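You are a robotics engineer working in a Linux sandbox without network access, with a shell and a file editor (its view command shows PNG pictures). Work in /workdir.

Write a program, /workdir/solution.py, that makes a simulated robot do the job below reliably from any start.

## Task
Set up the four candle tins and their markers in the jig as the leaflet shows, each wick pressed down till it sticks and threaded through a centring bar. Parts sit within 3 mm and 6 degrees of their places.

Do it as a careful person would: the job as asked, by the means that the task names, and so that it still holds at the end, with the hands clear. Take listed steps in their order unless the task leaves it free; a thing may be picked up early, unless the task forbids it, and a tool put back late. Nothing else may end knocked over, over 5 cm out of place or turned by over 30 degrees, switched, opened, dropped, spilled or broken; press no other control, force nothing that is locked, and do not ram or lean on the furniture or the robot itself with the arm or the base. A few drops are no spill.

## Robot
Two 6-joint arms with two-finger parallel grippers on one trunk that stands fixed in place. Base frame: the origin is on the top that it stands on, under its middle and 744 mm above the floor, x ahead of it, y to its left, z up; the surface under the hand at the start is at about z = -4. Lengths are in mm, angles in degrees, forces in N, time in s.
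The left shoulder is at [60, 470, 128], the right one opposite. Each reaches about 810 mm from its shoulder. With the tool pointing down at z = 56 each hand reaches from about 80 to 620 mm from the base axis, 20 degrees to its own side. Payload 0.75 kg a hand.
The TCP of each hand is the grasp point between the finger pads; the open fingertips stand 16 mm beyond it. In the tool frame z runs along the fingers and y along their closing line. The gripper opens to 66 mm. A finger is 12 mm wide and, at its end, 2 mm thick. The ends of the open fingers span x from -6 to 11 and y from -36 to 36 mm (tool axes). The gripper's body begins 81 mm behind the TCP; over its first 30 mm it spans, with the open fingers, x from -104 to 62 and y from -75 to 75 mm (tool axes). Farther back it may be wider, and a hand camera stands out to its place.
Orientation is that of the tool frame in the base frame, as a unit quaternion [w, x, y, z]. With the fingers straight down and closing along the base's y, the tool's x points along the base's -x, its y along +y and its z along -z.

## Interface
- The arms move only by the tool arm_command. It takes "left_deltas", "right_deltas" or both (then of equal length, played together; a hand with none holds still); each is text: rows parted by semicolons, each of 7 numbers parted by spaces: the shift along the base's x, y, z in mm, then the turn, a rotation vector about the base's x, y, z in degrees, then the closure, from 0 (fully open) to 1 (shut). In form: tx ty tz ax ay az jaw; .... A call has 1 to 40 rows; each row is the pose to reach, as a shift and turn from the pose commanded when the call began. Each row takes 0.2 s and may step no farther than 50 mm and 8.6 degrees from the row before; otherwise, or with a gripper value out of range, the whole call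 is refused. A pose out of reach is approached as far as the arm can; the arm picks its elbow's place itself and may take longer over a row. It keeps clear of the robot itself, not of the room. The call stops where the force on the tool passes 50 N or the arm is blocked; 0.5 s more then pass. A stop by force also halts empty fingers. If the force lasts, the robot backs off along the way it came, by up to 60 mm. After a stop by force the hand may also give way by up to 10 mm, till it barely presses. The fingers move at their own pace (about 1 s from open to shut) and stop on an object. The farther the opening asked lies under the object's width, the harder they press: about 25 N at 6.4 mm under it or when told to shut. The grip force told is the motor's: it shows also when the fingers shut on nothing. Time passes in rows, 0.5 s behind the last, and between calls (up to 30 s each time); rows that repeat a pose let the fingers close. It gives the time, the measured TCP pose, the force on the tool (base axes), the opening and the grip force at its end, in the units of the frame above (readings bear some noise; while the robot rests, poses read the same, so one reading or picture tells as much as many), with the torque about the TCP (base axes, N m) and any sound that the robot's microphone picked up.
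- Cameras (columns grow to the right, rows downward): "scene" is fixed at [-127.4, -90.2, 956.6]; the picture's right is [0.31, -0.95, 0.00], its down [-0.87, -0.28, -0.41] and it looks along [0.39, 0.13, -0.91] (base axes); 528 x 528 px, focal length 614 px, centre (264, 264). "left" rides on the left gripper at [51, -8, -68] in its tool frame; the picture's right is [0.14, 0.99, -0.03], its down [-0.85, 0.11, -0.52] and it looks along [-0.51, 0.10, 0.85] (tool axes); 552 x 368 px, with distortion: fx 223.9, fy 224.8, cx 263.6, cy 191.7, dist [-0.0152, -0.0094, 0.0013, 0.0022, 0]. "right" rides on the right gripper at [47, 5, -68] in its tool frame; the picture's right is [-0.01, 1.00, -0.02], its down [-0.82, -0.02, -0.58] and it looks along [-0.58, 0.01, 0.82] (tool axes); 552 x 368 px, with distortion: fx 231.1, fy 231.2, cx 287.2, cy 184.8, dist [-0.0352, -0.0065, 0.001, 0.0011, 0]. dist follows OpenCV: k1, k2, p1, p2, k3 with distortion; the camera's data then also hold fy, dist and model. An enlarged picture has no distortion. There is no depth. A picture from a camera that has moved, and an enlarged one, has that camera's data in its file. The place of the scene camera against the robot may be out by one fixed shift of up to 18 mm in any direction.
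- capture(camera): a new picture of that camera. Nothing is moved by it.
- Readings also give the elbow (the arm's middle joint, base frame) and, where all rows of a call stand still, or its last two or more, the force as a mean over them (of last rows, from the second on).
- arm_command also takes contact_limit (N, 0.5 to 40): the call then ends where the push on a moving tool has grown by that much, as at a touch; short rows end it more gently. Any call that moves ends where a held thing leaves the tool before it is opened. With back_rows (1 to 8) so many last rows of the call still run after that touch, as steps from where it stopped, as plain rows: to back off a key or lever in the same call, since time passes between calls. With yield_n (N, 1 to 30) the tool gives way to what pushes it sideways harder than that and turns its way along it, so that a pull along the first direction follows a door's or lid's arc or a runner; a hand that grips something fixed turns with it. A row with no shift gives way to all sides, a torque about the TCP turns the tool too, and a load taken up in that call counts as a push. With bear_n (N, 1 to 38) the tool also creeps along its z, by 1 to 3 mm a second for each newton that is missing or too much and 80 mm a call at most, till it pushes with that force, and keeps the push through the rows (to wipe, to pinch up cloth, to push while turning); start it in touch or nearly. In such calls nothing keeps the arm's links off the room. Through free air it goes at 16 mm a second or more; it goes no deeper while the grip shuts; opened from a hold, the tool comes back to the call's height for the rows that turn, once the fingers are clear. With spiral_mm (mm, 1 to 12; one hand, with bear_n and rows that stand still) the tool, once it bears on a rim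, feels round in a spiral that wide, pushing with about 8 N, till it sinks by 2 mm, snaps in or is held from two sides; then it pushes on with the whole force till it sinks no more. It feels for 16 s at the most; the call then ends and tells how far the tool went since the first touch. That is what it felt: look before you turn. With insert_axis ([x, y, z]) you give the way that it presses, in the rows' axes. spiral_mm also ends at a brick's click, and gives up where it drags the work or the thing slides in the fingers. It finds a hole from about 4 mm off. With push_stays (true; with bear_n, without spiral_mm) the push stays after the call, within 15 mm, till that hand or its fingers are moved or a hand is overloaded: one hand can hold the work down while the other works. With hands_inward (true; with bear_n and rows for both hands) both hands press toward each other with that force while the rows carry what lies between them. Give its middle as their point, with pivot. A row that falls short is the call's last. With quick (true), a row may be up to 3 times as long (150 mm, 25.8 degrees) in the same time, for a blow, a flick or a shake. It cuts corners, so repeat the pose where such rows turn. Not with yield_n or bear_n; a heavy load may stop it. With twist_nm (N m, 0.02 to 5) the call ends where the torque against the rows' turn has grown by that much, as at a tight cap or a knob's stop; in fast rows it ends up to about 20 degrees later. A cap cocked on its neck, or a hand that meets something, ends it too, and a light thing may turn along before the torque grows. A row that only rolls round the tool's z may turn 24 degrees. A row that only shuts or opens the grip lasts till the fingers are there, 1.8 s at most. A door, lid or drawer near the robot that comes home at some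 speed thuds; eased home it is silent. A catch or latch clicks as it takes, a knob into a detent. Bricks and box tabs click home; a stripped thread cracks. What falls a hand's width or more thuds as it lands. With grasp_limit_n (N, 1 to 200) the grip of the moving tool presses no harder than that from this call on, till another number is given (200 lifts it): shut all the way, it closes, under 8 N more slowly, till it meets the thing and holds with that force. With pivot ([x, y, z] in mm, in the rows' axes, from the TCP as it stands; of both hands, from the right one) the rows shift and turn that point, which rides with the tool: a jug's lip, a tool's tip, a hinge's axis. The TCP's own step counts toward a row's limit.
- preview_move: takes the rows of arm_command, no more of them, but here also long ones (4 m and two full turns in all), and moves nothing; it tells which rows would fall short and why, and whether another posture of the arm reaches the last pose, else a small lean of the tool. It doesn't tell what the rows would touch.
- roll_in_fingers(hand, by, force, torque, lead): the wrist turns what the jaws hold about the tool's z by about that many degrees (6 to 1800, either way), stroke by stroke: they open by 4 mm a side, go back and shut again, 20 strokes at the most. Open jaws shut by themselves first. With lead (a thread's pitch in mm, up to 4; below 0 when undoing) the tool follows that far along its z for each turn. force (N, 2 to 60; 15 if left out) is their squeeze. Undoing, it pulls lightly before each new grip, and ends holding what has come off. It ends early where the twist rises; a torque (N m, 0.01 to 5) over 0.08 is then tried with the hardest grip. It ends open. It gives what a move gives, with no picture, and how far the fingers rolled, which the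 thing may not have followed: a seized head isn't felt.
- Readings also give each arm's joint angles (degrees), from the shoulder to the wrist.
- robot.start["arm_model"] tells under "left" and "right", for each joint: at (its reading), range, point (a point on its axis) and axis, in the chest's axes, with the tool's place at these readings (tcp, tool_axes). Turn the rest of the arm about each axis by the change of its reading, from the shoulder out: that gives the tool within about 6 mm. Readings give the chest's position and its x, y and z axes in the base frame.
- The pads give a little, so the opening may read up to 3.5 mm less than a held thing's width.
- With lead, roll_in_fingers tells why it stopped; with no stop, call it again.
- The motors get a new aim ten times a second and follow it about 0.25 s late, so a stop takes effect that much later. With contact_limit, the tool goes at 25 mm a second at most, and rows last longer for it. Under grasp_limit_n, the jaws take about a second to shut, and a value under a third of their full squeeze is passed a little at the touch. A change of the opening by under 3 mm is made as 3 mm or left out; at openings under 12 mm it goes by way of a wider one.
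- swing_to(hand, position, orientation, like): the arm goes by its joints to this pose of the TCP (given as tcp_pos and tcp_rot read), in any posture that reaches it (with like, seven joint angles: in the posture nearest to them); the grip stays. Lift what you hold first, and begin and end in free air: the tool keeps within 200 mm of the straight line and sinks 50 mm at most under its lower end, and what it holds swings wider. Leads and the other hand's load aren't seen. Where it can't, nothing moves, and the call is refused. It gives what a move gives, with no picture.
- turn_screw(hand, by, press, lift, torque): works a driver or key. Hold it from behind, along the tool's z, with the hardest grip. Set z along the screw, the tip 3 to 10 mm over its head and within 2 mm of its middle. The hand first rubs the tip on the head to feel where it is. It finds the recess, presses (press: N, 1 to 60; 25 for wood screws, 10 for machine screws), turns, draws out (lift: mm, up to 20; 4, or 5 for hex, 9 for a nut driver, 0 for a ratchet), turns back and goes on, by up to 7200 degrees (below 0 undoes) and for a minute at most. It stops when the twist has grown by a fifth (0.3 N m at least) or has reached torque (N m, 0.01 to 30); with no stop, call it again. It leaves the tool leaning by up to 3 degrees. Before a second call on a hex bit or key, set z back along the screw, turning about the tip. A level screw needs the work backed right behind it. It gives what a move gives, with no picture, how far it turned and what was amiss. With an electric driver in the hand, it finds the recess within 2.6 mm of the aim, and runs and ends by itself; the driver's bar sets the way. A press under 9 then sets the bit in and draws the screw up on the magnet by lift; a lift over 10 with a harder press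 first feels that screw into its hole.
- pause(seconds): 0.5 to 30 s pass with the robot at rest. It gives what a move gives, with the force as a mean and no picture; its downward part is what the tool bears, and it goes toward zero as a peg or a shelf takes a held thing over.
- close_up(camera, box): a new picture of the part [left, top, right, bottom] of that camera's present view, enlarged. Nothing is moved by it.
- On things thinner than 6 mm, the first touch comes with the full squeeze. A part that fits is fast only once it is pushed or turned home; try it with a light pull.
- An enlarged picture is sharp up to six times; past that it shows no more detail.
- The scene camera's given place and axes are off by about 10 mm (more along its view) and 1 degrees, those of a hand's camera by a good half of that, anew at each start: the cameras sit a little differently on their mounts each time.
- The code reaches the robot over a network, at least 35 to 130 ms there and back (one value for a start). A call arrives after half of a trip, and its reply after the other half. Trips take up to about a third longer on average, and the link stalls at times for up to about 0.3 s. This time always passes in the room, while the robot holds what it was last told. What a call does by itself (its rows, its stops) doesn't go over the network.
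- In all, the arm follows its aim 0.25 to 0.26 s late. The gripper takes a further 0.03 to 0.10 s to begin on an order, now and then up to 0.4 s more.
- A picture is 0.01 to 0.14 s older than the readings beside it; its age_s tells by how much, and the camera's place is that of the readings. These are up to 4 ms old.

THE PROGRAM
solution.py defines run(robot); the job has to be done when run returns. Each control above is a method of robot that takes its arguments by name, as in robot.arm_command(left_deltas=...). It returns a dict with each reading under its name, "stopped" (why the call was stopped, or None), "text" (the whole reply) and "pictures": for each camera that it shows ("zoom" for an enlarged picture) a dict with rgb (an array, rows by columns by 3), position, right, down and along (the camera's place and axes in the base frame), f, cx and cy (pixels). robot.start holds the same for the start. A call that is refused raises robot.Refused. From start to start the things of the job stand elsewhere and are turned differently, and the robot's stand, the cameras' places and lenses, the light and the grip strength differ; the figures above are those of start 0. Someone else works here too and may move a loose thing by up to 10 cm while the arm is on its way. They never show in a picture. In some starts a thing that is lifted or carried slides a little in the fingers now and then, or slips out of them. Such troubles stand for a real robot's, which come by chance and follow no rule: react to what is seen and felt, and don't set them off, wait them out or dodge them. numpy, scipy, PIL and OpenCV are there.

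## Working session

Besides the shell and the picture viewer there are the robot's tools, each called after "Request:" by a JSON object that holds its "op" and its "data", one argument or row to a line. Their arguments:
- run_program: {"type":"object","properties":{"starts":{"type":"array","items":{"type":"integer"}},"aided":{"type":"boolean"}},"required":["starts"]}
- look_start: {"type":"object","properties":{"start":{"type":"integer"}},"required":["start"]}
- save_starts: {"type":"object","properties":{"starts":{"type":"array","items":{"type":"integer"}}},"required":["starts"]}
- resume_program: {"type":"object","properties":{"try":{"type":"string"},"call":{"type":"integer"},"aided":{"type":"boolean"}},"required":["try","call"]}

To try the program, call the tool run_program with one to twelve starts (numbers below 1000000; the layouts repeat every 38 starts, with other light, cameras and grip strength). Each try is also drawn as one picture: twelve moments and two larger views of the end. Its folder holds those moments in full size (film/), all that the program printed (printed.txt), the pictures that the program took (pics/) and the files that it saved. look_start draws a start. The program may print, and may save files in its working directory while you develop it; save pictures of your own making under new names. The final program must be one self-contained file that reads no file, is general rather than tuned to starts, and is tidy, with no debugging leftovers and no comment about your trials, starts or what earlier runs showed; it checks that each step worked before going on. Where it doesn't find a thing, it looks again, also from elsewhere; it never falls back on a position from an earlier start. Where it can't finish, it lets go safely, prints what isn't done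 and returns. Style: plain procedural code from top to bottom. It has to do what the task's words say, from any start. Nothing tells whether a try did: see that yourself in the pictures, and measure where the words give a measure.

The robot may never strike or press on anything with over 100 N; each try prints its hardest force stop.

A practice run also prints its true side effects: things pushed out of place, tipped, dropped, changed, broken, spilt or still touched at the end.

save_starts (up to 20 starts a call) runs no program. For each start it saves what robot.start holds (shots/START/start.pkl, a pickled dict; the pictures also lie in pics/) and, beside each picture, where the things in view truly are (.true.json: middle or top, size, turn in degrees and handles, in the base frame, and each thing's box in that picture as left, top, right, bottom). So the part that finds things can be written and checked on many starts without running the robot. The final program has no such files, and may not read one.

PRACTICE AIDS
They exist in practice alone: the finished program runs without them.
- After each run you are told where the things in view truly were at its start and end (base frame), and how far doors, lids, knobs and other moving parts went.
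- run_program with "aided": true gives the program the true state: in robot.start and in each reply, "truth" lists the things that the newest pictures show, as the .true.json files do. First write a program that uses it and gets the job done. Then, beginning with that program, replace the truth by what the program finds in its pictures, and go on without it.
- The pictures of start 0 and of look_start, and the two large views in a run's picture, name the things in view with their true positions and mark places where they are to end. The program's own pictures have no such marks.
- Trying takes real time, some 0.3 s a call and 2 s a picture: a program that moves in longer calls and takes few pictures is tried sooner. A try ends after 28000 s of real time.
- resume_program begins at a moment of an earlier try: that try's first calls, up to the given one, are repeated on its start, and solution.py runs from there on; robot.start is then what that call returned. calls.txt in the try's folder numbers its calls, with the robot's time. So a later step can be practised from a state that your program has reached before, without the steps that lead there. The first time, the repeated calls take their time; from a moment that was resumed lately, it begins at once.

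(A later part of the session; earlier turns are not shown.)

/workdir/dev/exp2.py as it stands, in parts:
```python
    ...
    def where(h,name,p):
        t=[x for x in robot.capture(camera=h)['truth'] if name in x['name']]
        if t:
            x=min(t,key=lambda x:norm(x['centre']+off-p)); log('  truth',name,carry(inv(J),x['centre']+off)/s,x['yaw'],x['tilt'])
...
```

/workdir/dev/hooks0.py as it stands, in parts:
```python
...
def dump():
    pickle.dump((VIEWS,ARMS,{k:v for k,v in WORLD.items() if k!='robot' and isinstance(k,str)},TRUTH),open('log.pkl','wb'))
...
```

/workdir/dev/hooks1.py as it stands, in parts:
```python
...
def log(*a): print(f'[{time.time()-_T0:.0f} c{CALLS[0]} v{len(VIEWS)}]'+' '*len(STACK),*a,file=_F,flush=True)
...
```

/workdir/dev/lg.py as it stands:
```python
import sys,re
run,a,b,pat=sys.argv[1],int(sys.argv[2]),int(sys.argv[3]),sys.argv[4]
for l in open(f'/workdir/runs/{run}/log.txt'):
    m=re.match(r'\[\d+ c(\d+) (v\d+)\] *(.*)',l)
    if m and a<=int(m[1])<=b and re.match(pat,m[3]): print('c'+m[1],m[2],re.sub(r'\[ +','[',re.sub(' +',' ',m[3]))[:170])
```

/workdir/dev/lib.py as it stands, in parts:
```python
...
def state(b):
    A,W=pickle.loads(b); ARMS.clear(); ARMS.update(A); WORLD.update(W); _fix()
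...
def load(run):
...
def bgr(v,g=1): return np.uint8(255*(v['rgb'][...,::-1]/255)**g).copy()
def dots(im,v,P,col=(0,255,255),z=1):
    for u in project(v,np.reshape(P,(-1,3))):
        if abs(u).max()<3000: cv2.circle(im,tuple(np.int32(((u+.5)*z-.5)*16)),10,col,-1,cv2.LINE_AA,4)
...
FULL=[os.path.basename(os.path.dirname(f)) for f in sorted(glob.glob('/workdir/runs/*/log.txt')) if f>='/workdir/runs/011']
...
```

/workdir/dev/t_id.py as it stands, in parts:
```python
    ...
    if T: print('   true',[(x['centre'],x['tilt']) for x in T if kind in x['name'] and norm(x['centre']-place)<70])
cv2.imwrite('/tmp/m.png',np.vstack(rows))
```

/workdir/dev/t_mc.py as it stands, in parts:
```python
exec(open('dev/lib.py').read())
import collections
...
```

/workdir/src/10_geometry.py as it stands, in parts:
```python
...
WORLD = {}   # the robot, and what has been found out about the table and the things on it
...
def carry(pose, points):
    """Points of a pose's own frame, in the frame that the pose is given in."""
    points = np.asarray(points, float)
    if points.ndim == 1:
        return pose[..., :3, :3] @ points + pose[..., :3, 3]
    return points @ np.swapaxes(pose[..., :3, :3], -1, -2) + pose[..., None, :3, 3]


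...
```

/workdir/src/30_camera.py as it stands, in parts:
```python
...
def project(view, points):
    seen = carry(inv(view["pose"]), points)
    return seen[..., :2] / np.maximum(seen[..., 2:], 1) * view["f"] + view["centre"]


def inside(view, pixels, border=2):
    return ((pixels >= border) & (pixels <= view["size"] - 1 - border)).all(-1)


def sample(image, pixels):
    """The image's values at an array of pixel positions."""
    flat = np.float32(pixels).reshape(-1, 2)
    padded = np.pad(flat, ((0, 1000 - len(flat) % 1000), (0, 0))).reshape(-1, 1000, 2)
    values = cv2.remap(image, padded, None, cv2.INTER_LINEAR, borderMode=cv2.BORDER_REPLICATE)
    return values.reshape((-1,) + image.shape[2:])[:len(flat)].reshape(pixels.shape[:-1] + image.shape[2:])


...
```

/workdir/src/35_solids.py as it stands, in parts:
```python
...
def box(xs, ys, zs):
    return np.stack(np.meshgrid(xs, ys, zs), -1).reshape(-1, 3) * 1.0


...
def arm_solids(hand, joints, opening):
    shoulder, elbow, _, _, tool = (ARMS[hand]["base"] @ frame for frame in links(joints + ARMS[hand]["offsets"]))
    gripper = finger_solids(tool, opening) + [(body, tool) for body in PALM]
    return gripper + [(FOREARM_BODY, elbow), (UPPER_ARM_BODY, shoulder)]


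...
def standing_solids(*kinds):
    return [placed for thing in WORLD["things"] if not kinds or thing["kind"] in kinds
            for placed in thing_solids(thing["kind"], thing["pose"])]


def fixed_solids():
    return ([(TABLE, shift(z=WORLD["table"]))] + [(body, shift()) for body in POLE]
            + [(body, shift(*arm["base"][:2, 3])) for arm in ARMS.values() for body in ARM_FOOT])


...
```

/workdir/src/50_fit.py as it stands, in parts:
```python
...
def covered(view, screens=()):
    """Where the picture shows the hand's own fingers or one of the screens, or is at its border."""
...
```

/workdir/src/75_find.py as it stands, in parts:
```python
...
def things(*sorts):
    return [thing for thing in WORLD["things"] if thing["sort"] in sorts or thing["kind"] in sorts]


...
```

```bash
cd /workdir && grep -n "REPLY" runs/019_start79/log.txt | grep -vi "snap" | cut -c1-260 | head -30; python3 dev/lg.py 019_start79 900 2600 'identify bar|SAY|drag [a-z]|plan|fill|take =|survey \.\.|lower =' | cut -c1-190 | head -70
```

```text
30:[435 c221 v101]      REPLY arm_command ['heard: thud']
76:[517 c280 v121]      REPLY arm_command ['heard: thud']
122:[616 c340 v141]      REPLY arm_command ['heard: thud']
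168:[714 c400 v161]      REPLY arm_command ['heard: thud']
345:[1785 c905 v376]      REPLY arm_command ['heard: thud']
391:[1884 c964 v394]      REPLY arm_command ['heard: thud']
437:[1985 c1029 v412]      REPLY arm_command ['heard: thud']
500:[2609 c1326 v550]       REPLY arm_command ["left hand out of reach, approached as far as the arm can: row 13 (row 13: the arm would meet the robot's body; short by 6.0 mm and 4.0 degrees)"]
546:[2762 c1421 v583]      REPLY arm_command ['heard: thud']
578:[3054 c1565 v648]       REPLY arm_command ["left hand out of reach, approached as far as the arm can: row 27 (row 27: the arm would meet the robot's body; short by 18.0 mm and 2.0 degrees)"]
581:[3055 c1567 v648]       REPLY arm_command ["left hand out of reach, approached as far as the arm can: row 1 (row 1: the arm would meet the robot's body; short by 5.0 mm and 4.0 degrees)"]
584:[3057 c1569 v648]       REPLY arm_command ["left hand out of reach, approached as far as the arm can: row 1 (row 1: the arm would meet the robot's body; short by 5.0 mm and 4.0 degrees)"]
587:[3062 c1573 v649]       REPLY arm_command ["left hand out of reach, approached as far as the arm can: row 3 (row 3: the arm would meet the robot's body; short by 18.0 mm and 6.0 degrees)"]
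590:[3064 c1575 v649]       REPLY arm_command ["left hand out of reach, approached as far as the arm can: row 1 (row 1: the arm would meet the robot's body; short by 7.0 mm and 0.0 degrees)"]
686:[3671 c1889 v771]       REPLY arm_command ['stops so far: 1, the hardest at 76 N', 'stopped in row 36 (right hand): the force on the tool passed its limit at 76 N (the readings are from after the stop); the commanded pose is now the measured one']
687:[3671 c1890 v771]       REPLY swing_to ['stops so far: 1, the hardest at 76 N']
690:[3672 c1891 v771]       REPLY arm_command ['stops so far: 2, the hardest at 76 N', 'stopped in row 4 (right hand): the force on the tool passed its limit at 63 N (the readings are from after the stop); the commanded pose is now the measured one']
691:[3673 c1892 v771]       REPLY swing_to ['stops so far: 2, the hardest at 76 N']
694:[3674 c1893 v771]       REPLY arm_command ['stops so far: 2, the hardest at 76 N']
695:[3676 c1895 v772]       REPLY arm_command ['stops so far: 2, the hardest at 76 N']
696:[3678 c1897 v773]       REPLY arm_command ['stops so far: 2, the hardest at 76 N']
698:[3685 c1899 v774]       REPLY arm_command ['stops so far: 2, the hardest at 76 N']
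699:[3688 c1901 v775]       REPLY arm_command ['stops so far: 2, the hardest at 76 N']
700:[3690 c1903 v776]       REPLY arm_command ['stops so far: 2, the hardest at 76 N']
702:[3696 c1905 v777]       REPLY arm_command ['stops so far: 2, the hardest at 76 N']
703:[3698 c1907 v778]       REPLY arm_command ['stops so far: 2, the hardest at 76 N']
704:[3701 c1909 v779]       REPLY arm_command ['stops so far: 2, the hardest at 76 N']
706:[3708 c1911 v780]       REPLY arm_command ['stops so far: 2, the hardest at 76 N']
707:[3710 c1913 v781]       REPLY arm_command ['stops so far: 2, the hardest at 76 N']
708:[3711 c1915 v782]       REPLY arm_command ['stops so far: 2, the hardest at 76 N']
c903 v376 take = True
c905 v376 SAY drop wick [322. 33. 142.]
c925 v383 plan (wick[243.2 -112.5 42. ]t0.1 wick[235.2 -47.8 27.6]t0.2) [320.4 33.3 47.4]t0.0 = <left wick[235.2 -47.8 27.6]t0.2 cost 0.0 lean 0,0 spot [0. 0. 20.3] -> [320.4 33.3 
c931 v384 take = True
c945 v390 lower = True
c954 v393 fill = True
c954 v393 fill wick[-68.2 -43.8] ...
c955 v393 plan (wick[243.2 -112.5 42. ]t0.1) [235.5 11.4 47.4]t0.0 = <right wick[243.2 -112.5 42. ]t0.1 cost 0.0 lean 0,0 spot [0. 0. 20.3] -> [235.5 11.4 47.4]t0.0 True>
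c962 v394 take = True
c964 v394 SAY drop wick [244. -15. 165.]
c982 v401 plan (wick[243.2 -65.1 27.3]t0.1) [235.5 11.4 47.4]t0.0 = <right wick[243.2 -65.1 27.3]t0.1 cost 0.0 lean 0,0 spot [0. 0. 20.3] -> [235.5 11.4 47.4]t0.0 True>
c990 v402 take = True
c1008 v408 lower = True
c1017 v411 fill = True
c1017 v411 fill bar[19.5 43.8] ...
c1018 v411 plan #4 [298.6 118.2 51.6]t0.0 = <left bar[106.2 -86. -2.2]t1.2 cost 0.0 lean 1,0 spot [0. 0. -1.] -> [298.6 118.2 51.6]t0.0 True>
c1027 v412 take = True
c1029 v412 SAY drop bar [302. 117. 128.]
c1047 v419 identify bar [221.5 -42.3 -1.7] #3 = bar[234.6 -20.7 -1.2]t18.2
c1048 v419 plan (bar[234.6 -20.7 -1.2]t18.2) [298.6 118.2 51.6]t0.0 = None
c1048 v419 drag bar[234.6 -20.7 -1.2]t18.2 ...
c1054 v422 identify bar [234.6 -20.7 -1.2] #3 = bar[262.1 -18.6 7.6]t64.2
c1055 v422 plan (bar[262.1 -18.6 7.6]t64.2) [298.6 118.2 51.6]t0.0 = None
c1055 v422 drag bar[262.1 -18.6 7.6]t64.2 ...
c1061 v425 identify bar [262.1 -18.6 7.6] #3 = bar[250.2 -21.2 -7. ]t4.1
c1062 v425 plan (bar[250.2 -21.2 -7. ]t4.1) [298.6 118.2 51.6]t0.0 = None
c1062 v425 drag bar[250.2 -21.2 -7. ]t4.1 ...
c1068 v428 identify bar [250.2 -21.2 -7. ] #3 = None
c1082 v435 identify bar [235.2 -16.2 63.3] #3 = None
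c1088 v438 identify bar [380.2 -131.2 48.3] #3 = None
c1095 v441 identify bar [325.2 18.8 63.3] #3 = None
c1101 v444 identify bar [335.2 88.8 33.3] #3 = bar[317. 82. 28.2]t89.8
c1101 v444 survey ...
c1170 v477 identify bar [230. -245. 18.3] #3 = bar[229.4 -241.6 15.6]t0.5
c1176 v480 identify bar [390. -140. 23.3] #3 = bar[392.5 -143.5 15.6]t1.8
c1182 v483 identify bar [355. -195. 23.3] #3 = bar[355.2 -194.6 15.6]t0.4
c1188 v486 identify bar [400. -150. 48.3] #3 = None
c1194 v489 identify bar [365. -45. 63.3] #3 = None
c1200 v492 identify bar [350. -230. 43.3] #3 = None
c1207 v495 identify bar [420. 20. -1.7] #3 = bar[384.9 18.3 5.1]t16.9
c1208 v495 plan (bar[384.9 18.3 5.1]t16.9) [298.6 118.2 51.6]t0.0 = None
c1208 v495 drag bar[384.9 18.3 5.1]t16.9 ...
c1214 v498 identify bar [384.9 18.3 5.1] #3 = bar[384.2 15.4 9.3]t77.9
c1215 v498 plan (bar[384.2 15.4 9.3]t77.9) [298.6 118.2 51.6]t0.0 = None
c1215 v498 drag bar[384.2 15.4 9.3]t77.9 ...
c1221 v501 identify bar [384.2 15.4 9.3] #3 = bar[384. 16.6 9.7]t11.8
c1222 v501 plan (bar[384. 16.6 9.7]t11.8) [298.6 118.2 51.6]t0.0 = None
c1222 v501 drag bar[384. 16.6 9.7]t11.8 ...
c1228 v504 identify bar [384. 16.6 9.7] #3 = bar[383.8 13.9 8.3]t24.9
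c1229 v504 plan (bar[383.8 13.9 8.3]t24.9) [298.6 118.2 51.6]t0.0 = None
c1229 v504 drag bar[383.8 13.9 8.3]t24.9 ...
c1235 v507 identify bar [383.8 13.9 8.3] #3 = bar[371.9 11.7 8.7]t76.4
c1235 v507 survey ...
c1304 v540 identify bar [390. -135. 18.3] #3 = bar[392.7 -143.7 15.4]t0.9
c1310 v543 identify bar [345. -200. 23.3] #3 = bar[355.3 -194.5 15.1]t0.2
c1316 v546 identify bar [225. -255. 23.3] #3 = bar[229. -241.6 15.3]t3.1
c1322 v549 identify bar [235. -260. 43.3] #3 = None
c1331 v552 identify bar [-75. 15. 53.3] #3 = None
c1338 v555 identify bar [90. -300. 58.3] #3 = None
c1344 v558 identify bar [230. -20. 63.3] #3 = None
c1350 v561 identify bar [395. -155. 53.3] #3 = None
c1356 v564 identify bar [155. -370. 8.3] #3 = None
c1363 v567 identify bar [185. 130. 48.3] #3 = None
c1369 v570 identify bar [365. 525. 13.3] #3 = None
c1370 v570 plan #3 [298.6 118.2 51.6]t0.0 = <left bar[392.7 -143.7 15.4]t0.9 cost 0.0 lean 30,30 spot [-31.4 0. -0.8] -> [298.6 118.2 51.6]t0.0 True>
c1383 v571 take = True
c1403 v579 lower = True
c1412 v582 fill = True
c1412 v582 fill bar[-68.2 43.8] ...
c1413 v582 plan (bar[355.3 -194.5 15.1]t0.2 bar[229. -241.6 15.3]t3.1) [213.7 96.3 51.6]t0.0 = <right bar[355.3 -194.5 15.1]t0.2 cost 0.0 lean 20,20 spot [0.5 0. -0.9] -> [213.7 96.
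```

```bash
cd /workdir && python3 dev/lg.py 019_start82 900 2700 'identify bar|SAY|drag [a-z]|plan|fill|take =|survey \.\.|lower =' | cut -c1-190 | sed -n '1,75p'
```

```text
c902 v364 identify bar [455. -325. 22.7] #3 = bar[449.6 -322.6 17. ]t11.3
c908 v367 identify bar [360. -330. 27.7] #3 = bar[359.6 -330. 20. ]t0.6
c914 v370 identify bar [300. -315. 22.7] #3 = bar[299.6 -316.5 20.3]t0.5
c915 v370 plan #4 [449.2 42.8 51.4]t0.0 = <right wick[392.3 -202. 45.9]t0.1 cost 0.0 lean 30,30 spot [3. 0. 20.9] -> [449.2 42.8 51.4]t0.0 True>
c925 v371 take = True
c951 v377 lower = True
c960 v380 fill = True
c960 v380 fill wick[-67.7 -43.5] ...
c961 v380 plan #3 [365.8 67.7 51.4]t0.0 = <right wick[335.5 -189.8 45.9]t0.1 cost 0.0 lean 20,20 spot [2.1 0. 20.5] -> [365.8 67.7 51.4]t0.0 True>
c968 v381 take = True
c970 v381 SAY drop wick [347. -174. 268.]
c988 v388 plan #3 [365.8 67.7 51.4]t0.0 = <right wick[448.8 -214.2 45.6]t0.1 cost 0.0 lean 20,20 spot [2.1 0. 20.5] -> [365.8 67.7 51.4]t0.0 True>
c996 v389 take = True
c1012 v395 lower = True
c1021 v398 fill = True
c1021 v398 fill wick[19.3 43.5] ...
c1022 v398 plan (wick[290.5 -162. 48.8]t0.1 wick[295.6 -179.2 15.1]t91.9) [424.3 -40.5 51.4]t0.0 = <right wick[290.5 -162. 48.8]t0.1 cost 0.0 lean 10,10 spot [1. 0. 20.2] -> [424.3 
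c1029 v399 take = True
c1031 v399 SAY drop wick [330. -127. 219.]
c1049 v406 plan (wick[295.6 -179.2 15.1]t91.9 wick[291.8 -161. 48.6]t0.1) [424.3 -40.5 51.4]t0.0 = <right wick[291.8 -161. 48.6]t0.1 cost 0.0 lean 10,10 spot [1. 0. 20.2] -> [424.3 
c1055 v407 take = True
c1073 v413 lower = True
c1082 v416 fill = True
c1082 v416 fill wick[19.3 -43.5] ...
c1083 v416 plan (wick[295.6 -179.2 15.1]t91.9) [340.9 -15.6 51.4]t0.0 = <right wick[295.6 -179.2 15.1]t91.9 cost 0.0 lean 2,5 spot [1. 0. -19.3] -> [120. -120. -0.9]t94.6 False>
c1090 v417 take = True
c1106 v423 lower = True
c1116 v426 plan (wick[120.3 -118.8 -0.4]t94.3) [340.9 -15.6 51.4]t0.0 = <right wick[120.3 -118.8 -0.4]t94.3 cost 0.0 lean 34,60 spot [0.4 0. -8. ] -> [200. 0. 31.4]t0.0 False>
c1125 v427 take = True
c1139 v433 lower = True
c1149 v436 plan (wick[199.5 0.5 31.4]t0.0) [340.9 -15.6 51.4]t0.0 = <right wick[199.5 0.5 31.4]t0.0 cost 0.0 lean 0,0 spot [0. 0. 20.1] -> [340.9 -15.6 51.4]t0.0 True>
c1158 v437 take = True
c1160 v437 SAY drop wick [343. -18. 147.]
c1192 v450 plan (wick[346.4 -18.4 37.4]t57.9) [340.9 -15.6 51.4]t0.0 = <right wick[346.4 -18.4 37.4]t57.9 cost 0.0 lean 28,30 spot [0.5 0. 31. ] -> [340.9 -15.6 51.4]t0.0 True>
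c1202 v451 take = True
c1221 v457 lower = True
c1230 v460 fill = True
c1230 v460 fill bar[-67.7 43.5] ...
c1231 v460 plan #4 [449.2 42.8 55.6]t0.0 = <right bar[449.6 -322.6 17. ]t11.3 cost 0.0 lean 9,20 spot [31.4 0. -0.9] -> [449.2 42.8 55.6]t0.0 True>
c1240 v461 take = True
c1242 v461 SAY drop bar [424. -294. 142.]
c1259 v468 identify bar [465. -408.9 7.7] #3 = bar[466.9 -411.4 3.2]t90.3
c1260 v468 plan #4 [449.2 42.8 55.6]t0.0 = <right bar[359.6 -330. 20. ]t0.6 cost 0.0 lean 20,20 spot [-31.4 0. -0.9] -> [449.2 42.8 55.6]t0.0 True>
c1267 v469 take = True
c1285 v477 lower = True
c1294 v480 fill = True
c1294 v480 fill bar[-67.7 -43.5] ...
c1295 v480 plan #3 [365.8 67.7 55.6]t0.0 = <right bar[202.1 -224.3 2.9]t0.8 cost 0.0 lean 20,20 spot [0.5 0. -0.9] -> [365.8 67.7 55.6]t0.0 True>
c1302 v481 take = True
c1304 v481 SAY drop bar [221. -185. 174.]
c1321 v488 identify bar [196.7 -239.9 7.7] #3 = bar[206.5 -241.7 15. ]t94.8
c1322 v488 plan #3 [365.8 67.7 55.6]t0.0 = <right bar[299.6 -316.5 20.3]t0.5 cost 0.0 lean 20,20 spot [0.5 0. -0.9] -> [365.8 67.7 55.6]t0.0 True>
c1330 v489 take = True
c1350 v497 lower = True
c1359 v500 fill = True
c1359 v500 fill bar[19.3 43.5] ...
c1360 v500 plan (bar[466.9 -411.4 3.2]t90.3 bar[206.5 -241.7 15. ]t94.8) [424.3 -40.5 55.6]t0.0 = <right bar[206.5 -241.7 15. ]t94.8 cost 0.0 lean 24,50 spot [29. 2.3 2.4] -> [240. 
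c1366 v501 take = True
c1378 v507 lower = True
c1387 v510 identify bar [241.2 120.4 29.5] #3 = bar[241.4 120.7 29.7]t90.0
c1388 v510 plan (bar[466.9 -411.4 3.2]t90.3 bar[241.4 120.7 29.7]t90.0) [424.3 -40.5 55.6]t0.0 = <right bar[241.4 120.7 29.7]t90.0 cost 0.0 lean 40,50 spot [30.7 0. -0.5] -> [424.3 
c1397 v511 take = True
c1399 v511 SAY drop bar [410. -88. 118.]
c1416 v518 identify bar [341.1 -32.8 67.7] #3 = None
c1423 v521 identify bar [486.1 77.2 32.7] #3 = None
c1430 v524 identify bar [421.1 -127.8 32.7] #3 = bar[404.2 -124.2 13.2]t18.8
c1431 v524 plan (bar[404.2 -124.2 13.2]t18.8) [424.3 -40.5 55.6]t0.0 = None
c1431 v524 drag bar[404.2 -124.2 13.2]t18.8 ...
c1438 v527 identify bar [404.2 -124.2 13.2] #3 = bar[404. -125.8 -1. ]t8.0
c1439 v527 plan (bar[404. -125.8 -1. ]t8.0) [424.3 -40.5 55.6]t0.0 = None
c1439 v527 drag bar[404. -125.8 -1. ]t8.0 ...
c1445 v530 identify bar [404. -125.8 -1. ] #3 = bar[405. -125.5 -1.3]t0.3
c1445 v530 survey ...
c1517 v563 identify bar [470. -410. 7.7] #3 = bar[467. -411.6 2.7]t89.8
c1524 v566 identify bar [320. 0. 67.7] #3 = None
```

```bash
cd /workdir && sed -n '668,693p' runs/019_start79/log.txt | sed 's/  */ /g' | cut -c1-250; grep -n "stopped in row" runs/019_start79/log.txt | cut -c1-170; echo; python3 dev/lg.py 019_start79 1400 2600 'identify bar.*= bar|SAY|drag =|plan|fill|take =|survey \.\.|lower =|set_aside' | sed 's/plan .* = /plan = /; s/identify bar .* = /id /' | cut -c1-150 | head -120
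```

```text
[3494 c1788 v731] drag bar[442.9 -76.9 27.8]t5.0 ...
[3501 c1790 v731] grip right 0 0.0
[3506 c1794 v731] grip right 66 65.6
[3506 c1794 v731] drag = bar[420.7 -73.4 27.8]t5.0
[3514 c1800 v734] identify bar [420.7 -73.4 27.8] #3 = bar[428.8 -63.4 15.4]t23.6
[3518 c1801 v734] plan (bar[434.6 -52.6 -3.2]t0.7 bar[428.8 -63.4 15.4]t23.6) [320.4 33.3 51.6]t0.0 = <right bar[428.8 -63.4 15.4]t23.6 cost 0.0 lean 25,10 spot [ 0.3 0. -1. ] -> [320.4 33.3 51.6]t0.0 True>
[3518 c1801 v734] take <right bar[428.8 -63.4 15.4]t23.6 cost 0.0 lean 25,10 spot [ 0.3 0. -1. ] -> [320.4 33.3 51.6]t0.0 True> ...
[3519 c1802 v734] grip right 33 32.6
[3522 c1804 v735] fit 76 bar 0.47 shift [-0. 0. 0.] turn [ 0. -0. -0.] | true-est [ 7.8 12.3 -16.5] tilt 0/23.6
[3524 c1808 v735] settle True 3 [-0.3 0.8 0.6]
[3525 c1809 v735] grip right 0 0.0
[3526 c1810 v735] grip right 33 33.0
[3527 c1811 v735] take = False
[3536 c1817 v738] identify bar [428.8 -63.4 15.4] #3 = bar[443.4 -65.8 27.5]t3.1
[3536 c1817 v738] survey ...
[3639 c1875 v765] identify marker [ 15. 270. 8.3] #3 = purple marker[ 14.5 269.2 8.7]t0.3
[3650 c1881 v768] identify marker [145. 265. 13.3] #3 = yellow marker[142.4 266.8 9.1]t0.2
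[3665 c1888 v771] identify bar [430. -40. -1.7] #3 = bar[434.7 -52.8 -2.5]t1.4
[3671 c1889 v771] REPLY arm_command ['stops so far: 1, the hardest at 76 N', 'stopped in row 36 (right hand): the force on the tool passed its limit at 76 N (the readings are from after the stop); the commanded pose is now the measured one']
[3671 c1890 v771] REPLY swing_to ['stops so far: 1, the hardest at 76 N']
[3671 c1890 v771] send right #37 = False
[3671 c1890 v771] travel right [ 598.8 -382.3 187.4]t155.5 = False
[3672 c1891 v771] REPLY arm_command ['stops so far: 2, the hardest at 76 N', 'stopped in row 4 (right hand): the force on the tool passed its limit at 63 N (the readings are from after the stop); the commanded pose is now the measured one']
[3673 c1892 v771] REPLY swing_to ['stops so far: 2, the hardest at 76 N']
[3673 c1892 v771] send right #4 = False
[3673 c1892 v771] travel right [ 598. -427.4 159.6]t164.8 = False
686:[3671 c1889 v771]       REPLY arm_command ['stops so far: 1, the hardest at 76 N', 'stopped in row 36 (right hand): the force on the tool passed its limit at 76 N (th
690:[3672 c1891 v771]       REPLY arm_command ['stops so far: 2, the hardest at 76 N', 'stopped in row 4 (right hand): the force on the tool passed its limit at 63 N (the
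1111:[4654 c2362 v990]       REPLY arm_command ['stops so far: 3, the hardest at 77 N', 'stopped in row 18 (right hand): the force on the tool passed its limit at 77 N (t
1115:[4655 c2364 v990]       REPLY arm_command ['stops so far: 4, the hardest at 77 N', 'stopped in row 4 (right hand): the force on the tool passed its limit at 67 N (th
1119:[4657 c2366 v990]       REPLY arm_command ['stops so far: 5, the hardest at 77 N', 'stopped in row 4 (right hand): the force on the tool passed its limit at 62 N (th
1125:[4663 c2372 v992]       REPLY arm_command ['stops so far: 6, the hardest at 77 N', 'stopped in row 9 (right hand): the force on the tool passed its limit at 51 N (th
1129:[4664 c2374 v992]       REPLY arm_command ['stops so far: 7, the hardest at 77 N', 'stopped in row 4 (right hand): the force on the tool passed its limit at 63 N (th

c1403 v579 lower = True
c1412 v582 fill = True
c1412 v582 fill bar[-68.2 43.8] ...
c1413 v582 plan = <right bar[355.3 -194.5 15.1]t0.2 cost 0.0 lean 20,20 spot [0.5 0. -0.9] -> [213.7 96.
c1419 v583 take = True
c1421 v583 SAY drop bar [287. 26. 172.]
c1447 v593 id bar[266.9 146.9 7.8]t64.5
c1453 v596 id bar[175.7 90.1 8.7]t76.5
c1454 v596 plan = None
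c1454 v596 drag = bar[175.7 90.1 8.7]t76.5
c1460 v599 id bar[178.7 78.5 -0.9]t10.0
c1461 v599 plan = None
c1461 v599 drag = bar[266.9 146.9 7.8]t64.5
c1467 v602 id bar[270.7 139.6 -4. ]t32.2
c1468 v602 plan = None
c1468 v602 drag = bar[270.7 139.6 -4. ]t32.2
c1474 v605 id bar[253.2 136.8 -3.5]t27.2
c1474 v605 survey ...
c1543 v638 id bar[424.4 -111.5 -1.9]t0.6
c1549 v641 id bar[229.3 -241.7 15.8]t0.2
c1611 v665 plan = <right bar[229.3 -241.7 15.8]t0.2 cost 0.0 lean 20,20 spot [0.5 0. -0.9] -> [213.7 96
c1618 v666 take = True
c1636 v674 lower = True
c1645 v677 fill = True
c1645 v677 fill bar[19.5 -43.8] ...
c1646 v677 plan = None
c1652 v677 drag = bar[418.6 -89.9 -1.9]t0.6
c1658 v680 id bar[424.7 -90.4 -1.7]t0.9
c1659 v680 plan = None
c1665 v680 drag = bar[411.7 -72.1 -1.7]t0.9
c1671 v683 id bar[427.5 -82.5 -1.7]t1.8
c1672 v683 plan = None
c1678 v683 drag = bar[430.9 -60.4 -1.7]t1.8
c1684 v686 id bar[433.7 -54.5 -2.7]t0.5
c1685 v686 plan = None
c1691 v686 drag = bar[411.8 -50.1 -2.7]t0.5
c1697 v689 id bar[434.2 -52.3 -2.6]t2.7
c1697 v689 survey ...
c1767 v722 id bar[435.1 -52.7 -2.2]t3.2
c1773 v725 id bar[442.9 -76.9 27.8]t5.0
c1774 v725 plan = None
c1774 v725 drag = bar[435.1 -52.7 -2.2]t3.2
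c1780 v728 id bar[434.6 -52.3 -2.2]t1.4
c1781 v728 plan = None
c1781 v728 drag = bar[434.6 -52.3 -2.2]t1.4
c1787 v731 id bar[434.6 -52.6 -3.2]t0.7
c1788 v731 plan = None
c1794 v731 drag = bar[420.7 -73.4 27.8]t5.0
c1800 v734 id bar[428.8 -63.4 15.4]t23.6
c1801 v734 plan = <right bar[428.8 -63.4 15.4]t23.6 cost 0.0 lean 25,10 spot [0.3 0. -1. ] -> [320.4 33.
c1811 v735 take = False
c1817 v738 id bar[443.4 -65.8 27.5]t3.1
c1817 v738 survey ...
c1888 v771 id bar[434.7 -52.8 -2.5]t1.4
c1923 v786 id bar[390.5 14.8 -2.6]t15.0
c1924 v786 plan = None
c1924 v786 drag = bar[390.5 14.8 -2.6]t15.0
c1930 v789 id bar[375.1 14.6 10. ]t10.6
c1931 v789 plan = None
c1931 v789 drag = bar[375.1 14.6 10. ]t10.6
c1937 v792 id bar[384.9 14.4 8.5]t71.5
c1938 v792 plan = None
c1938 v792 drag = bar[384.9 14.4 8.5]t71.5
c1944 v795 id bar[384.7 17.4 7.7]t88.5
c1945 v795 plan = None
c1945 v795 drag = bar[384.7 17.4 7.7]t88.5
c1951 v798 id bar[370.8 13.5 10.3]t86.8
c1951 v798 fill = False
c1962 v804 fill bar[19.5 -43.8] ...
c1963 v804 plan = None
c1963 v804 drag = bar[370.8 13.5 10.3]t86.8
c1969 v807 id bar[384. 14.7 8.7]t20.5
c1970 v807 plan = None
c1970 v807 drag = bar[384. 14.7 8.7]t20.5
c1976 v810 id bar[384.1 16.4 10. ]t13.2
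c1977 v810 plan = None
c1977 v810 drag = bar[384.1 16.4 10. ]t13.2
c1983 v813 id bar[384.5 18.1 7.9]t6.6
c1984 v813 plan = None
c1984 v813 drag = bar[384.5 18.1 7.9]t6.6
c1990 v816 id bar[384. 17. 10.3]t9.7
c1990 v816 survey ...
c2059 v849 id bar[434.4 -52.8 -2.1]t0.5
c2071 v855 id bar[426. -48. 43.1]t11.7
c2072 v855 plan = <right bar[426. -48. 43.1]t11.7 cost 0.0 lean 16,10 spot [0.3 0. -1. ] -> [320.4 33.5 51
c2075 v856 take = False
c2108 v872 id bar[391.9 17.3 4.2]t80.5
c2109 v872 plan = None
c2109 v872 drag = bar[391.9 17.3 4.2]t80.5
c2115 v875 id bar[384.1 17.3 10.5]t6.4
c2116 v875 plan = None
c2116 v875 drag = bar[384.1 17.3 10.5]t6.4
c2122 v878 id bar[384.3 16.2 4.1]t99.5
c2123 v878 plan = None
c2123 v878 drag = bar[384.3 16.2 4.1]t99.5
c2129 v881 id bar[383.6 17.9 11.2]t3.7
c2129 v881 survey ...
c2198 v914 id bar[434.5 -52.7 -2. ]t0.3
c2211 v920 id bar[194.4 124. 6.2]t171.7
c2212 v920 plan = None
c2212 v920 drag = bar[194.4 124. 6.2]t171.7
c2218 v923 id bar[197.4 123.6 5.9]t177.7
c2219 v923 plan = None
c2219 v923 drag = bar[197.4 123.6 5.9]t177.7
c2225 v926 id bar[196.9 123.5 5.4]t86.1
c2226 v926 plan = None
c2226 v926 drag = bar[196.9 123.5 5.4]t86.1
c2232 v929 id bar[198.7 122.1 13.8]t13.3
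c2233 v929 plan = None
c2233 v929 drag = bar[198.7 122.1 13.8]t13.3
c2253 v939 id bar[196.9 123.1 -1.2]t158.3
c2253 v939 fill = False
c2264 v945 fill bar[19.5 -43.8] ...
c2265 v945 plan = None
c2265 v945 drag = bar[196.9 123.1 -1.2]t158.3
c2271 v948 id bar[193.2 122.7 -0.7]t19.6
c2272 v948 plan = None
c2272 v948 drag = bar[193.2 122.7 -0.7]t19.6
c2278 v951 id bar[195.5 122.7 -2.3]t19.1
c2279 v951 plan = None
```

View /workdir/runs/019_start79/film.png

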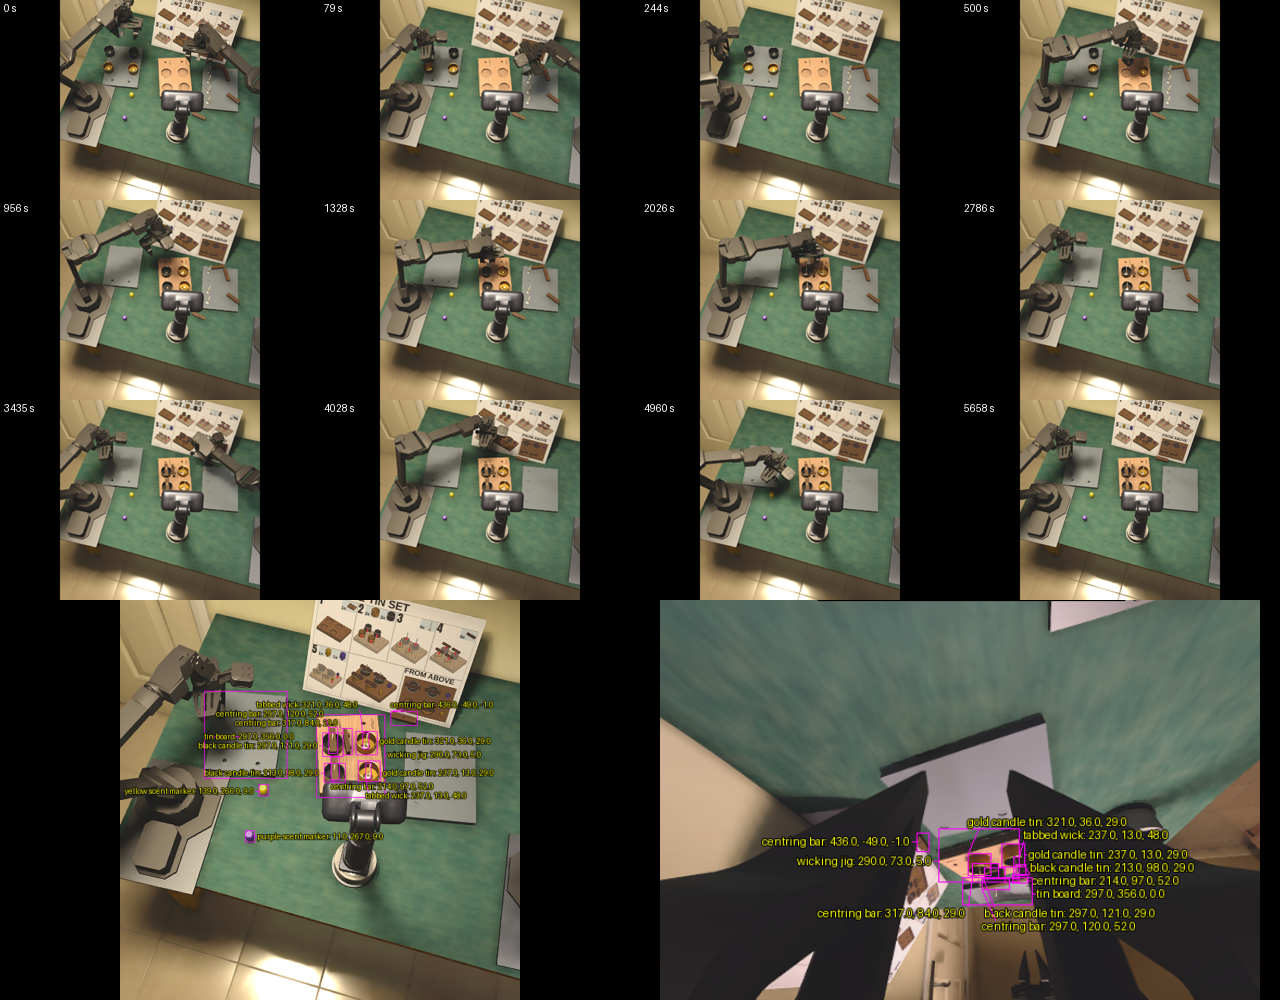

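```bash
cd /workdir && sed -n '1108,1134p' runs/019_start79/log.txt | grep -v REPLY | sed 's/  */ /g' | cut -c1-200; sed -n '694,698p' runs/019_start79/log.txt | grep -v REPLY; ls runs/019_start79/film; grep -n "^ *1889\|^ *2362" runs/019_start79/calls.txt | cut -c1-200
```

```text
[4651 c2361 v990] identify bar [430. -55. -1.7] #3 = bar[434.3 -52.5 -1.9]t0.3
[4655 c2363 v990] send right #19 = False
[4655 c2363 v990] travel right [ 615.5 -360.9 123.5]t168.5 = False
[4656 c2365 v990] send right #7 = False
[4656 c2365 v990] travel right [ 629.9 -396.1 153. ]t160.7 = False
[4657 c2367 v990] send right #7 = False
[4657 c2367 v990] travel right [ 644.2 -334.6 138.7]t160.4 = False
[4663 c2373 v992] send right #9 = False
[4663 c2373 v992] travel right [ 543.7 -394. 121.8]t160.8 = False
[4664 c2375 v992] send right #8 = False
[4664 c2375 v992] travel right [ 577.5 -356.6 135.4]t161.7 = False
[4668 c2377 v993] identify bar [ 625. -305. -1.7] #3 = None
[3681 c1898 v774]   identify bar [ 575.  -500.    33.3] #3 = None
00_0s.png
01_79s.png
02_244s.png
03_500s.png
04_956s.png
05_1328s.png
06_2026s.png
07_2786s.png
08_3435s.png
09_4028s.png
10_4960s.png
11_5658s.png
1889:1889 3966.3 s arm_command
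2362:2362 5129.2 s arm_command
```

```bash
cd /workdir && export OMP_NUM_THREADS=1 OPENBLAS_NUM_THREADS=1; rm -f /tmp/m.png; cat > /tmp/a.py <<'E'
exec(open('dev/lib.py').read())
V=load('019_start79'); ims=[]
def grid(v):
    im=bgr(v,.7)
    for x in range(500,901,50):
        P=box(x,np.arange(-700,700,10),WORLD['table']); P=P[carry(inv(v['pose']),P)[:,2]>20]; dots(im,v,P,(0,0,255) if x==700 else (0,255,255) if x%100==0 else (255,255,0))
    cv2.putText(im,f"{v['n']} {v['pose'][:3,3].round()}",(5,15),0,.5,(255,0,0),1); return cv2.resize(im,(480,320))
W=[v for v in V if inside(v,project(v,np.array([720,-380,0.])),5) and carry(inv(v['pose']),[720,-380,0.])[2]>50]
print(len(W)); W=W[::max(1,len(W)//6)][:6]+[V[n] for n in (771,990,991)]
ims=[grid(v) for v in W]
cv2.imwrite('/tmp/m.png',np.vstack([np.hstack(ims[i:i+3]) for i in range(0,len(ims)-2,3)]))
for run in FULL:
    V=load(run); X=[]
    for v in V:
        S=arm_solids(v['hand'],v['joints'],66); P=np.concatenate([carry(p,b['corners']) for b,p in S]); X.append((P[:,0].max(),P[:,1].max(),-P[:,1].min(),-P[:,0].min()))
    print(run,np.max(X,0).round(),end=' | ')
E
python3 /tmp/a.py
```

```text
26
011_start25 [600. 708. 721. 191.] | 012_start10 [589. 725. 751. 211.] | 012_start17 [544. 750. 754. 176.] | 012_start20 [605. 704. 725. 208.] | 013_start41 [606. 742. 704. 203.] | 013_start44 [627. 754. 700. 151.] | 013_start46 [637. 767. 744. 175.] | 013_start50 [644. 841. 744. 203.] | 013_start52 [574. 721. 693. 175.] | 013_start53 [554. 741. 668. 210.] | 014_start12673 [688. 728. 645. 165.] | 014_start1998 [571. 771. 719. 202.] | 014_start29542 [608. 774. 745. 163.] | 014_start342059 [594. 695. 638. 177.] | 014_start3838 [578. 742. 701. 196.] | 014_start570018 [601. 742. 637. 182.] | 014_start760442 [628. 655. 681. 221.]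 | 014_start89119 [605. 736. 663. 202.] | 015_start39 [648. 740. 745. 221.] | 015_start40 [560. 715. 747. 199.] | 015_start42 [601. 701. 718. 201.] | 015_start43 [660. 770. 663. 214.] | 016_start45 [651. 756. 751. 203.] | 016_start49 [708. 737. 741. 222.] | 016_start51 [654. 849. 725. 202.] | 017_start47 [618. 718. 689. 223.] | 017_start54 [597. 738. 699. 211.] | 017_start56 [578. 684. 703. 167.] | 017_start57 [638. 745. 729. 203.] | 018_start48 [642. 782. 750. 204.] | 018_start59 [636. 756. 737. 200.] | 018_start60 [619. 744. 690. 220.] | 018_start62 [668. 791. 751. 223.] | 019_start48 [654. 755. 743. 204.] | 019_start62 [718. 757. 747. 234.] | 019_start79 [634. 760. 750. 210.] | 019_start82 [693. 774. 768. 222.] | 
```

View /tmp/m.png

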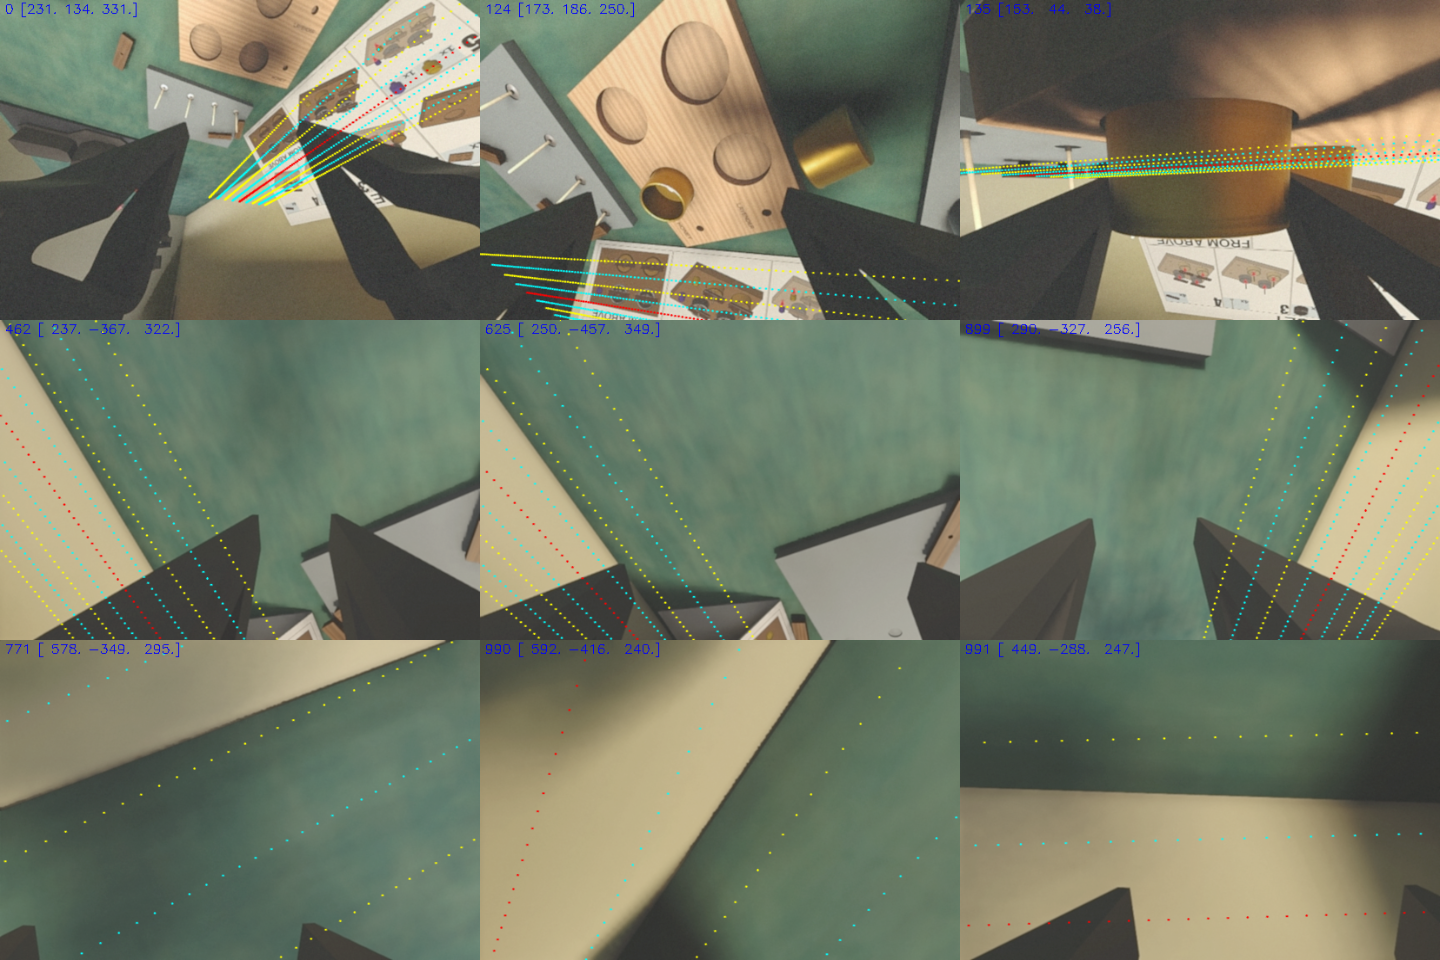

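```bash
cd /workdir && export OMP_NUM_THREADS=1 OPENBLAS_NUM_THREADS=1; rm -f /tmp/m.png; cat > dev/t_wall.py <<'E'
exec(open('dev/lib.py').read())
ims=[]; k=5
xs=np.arange(1000,-500,-k); ys=np.arange(1100,-1300,-k); G=np.stack(np.meshgrid(xs,ys,indexing='ij'),-1); O={}
for run in FULL:
    V=load(run); first=min(c for c in CHECK if c[1]=='fill'); state(CHECK[first]); P=np.dstack([G,np.full(G.shape[:2],WORLD['table'])]); tot=np.zeros(G.shape[:2]); n=tot.copy()
    for v in [v for v in V if v['call']<=first[0] and v['f']<600]:
        px=project(v,P); ok=inside(v,px)&(carry(inv(v['pose']),P)[...,2]>20); ok[ok]=sample(np.float32(covered(v,fixed_solids()[1:]+standing_solids())),px[ok])==0
        c=np.log(sample(v['rgb'],px[ok])+5); tot[ok]+=c[:,1]-c[:,0]>.03; n[ok]+=1
    g=np.where(n>0,tot/np.maximum(n,1),np.nan); L=things('leaflet')[0]['pose']; O[run]=(g,L)
    im=np.uint8(np.where(np.isnan(g)[...,None],[90,60,60],np.nan_to_num(g)[...,None]*[255,255,255])).copy()
    f=lambda p:np.int32(np.c_[(1100-p[:,1])/k,(1000-p[:,0])/k])
    cv2.polylines(im,[f(carry(L,[[0,-210,0],[0,210,0],[193,210,0],[193,-210,0]]))],True,(0,0,255)); cv2.line(im,(0,80),(999,80),(0,160,0)); cv2.putText(im,run,(5,290),0,.5,(0,255,255)); ims.append(im)
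pickle.dump((G,O),open('/tmp/wall.pkl','wb'))
ims=ims[3::3][:12]; cv2.imwrite('/tmp/m.png',np.vstack([np.hstack(ims[i:i+3]) for i in range(0,12,3)]))
E
python3 dev/t_wall.py
```

```text
(no output)
```

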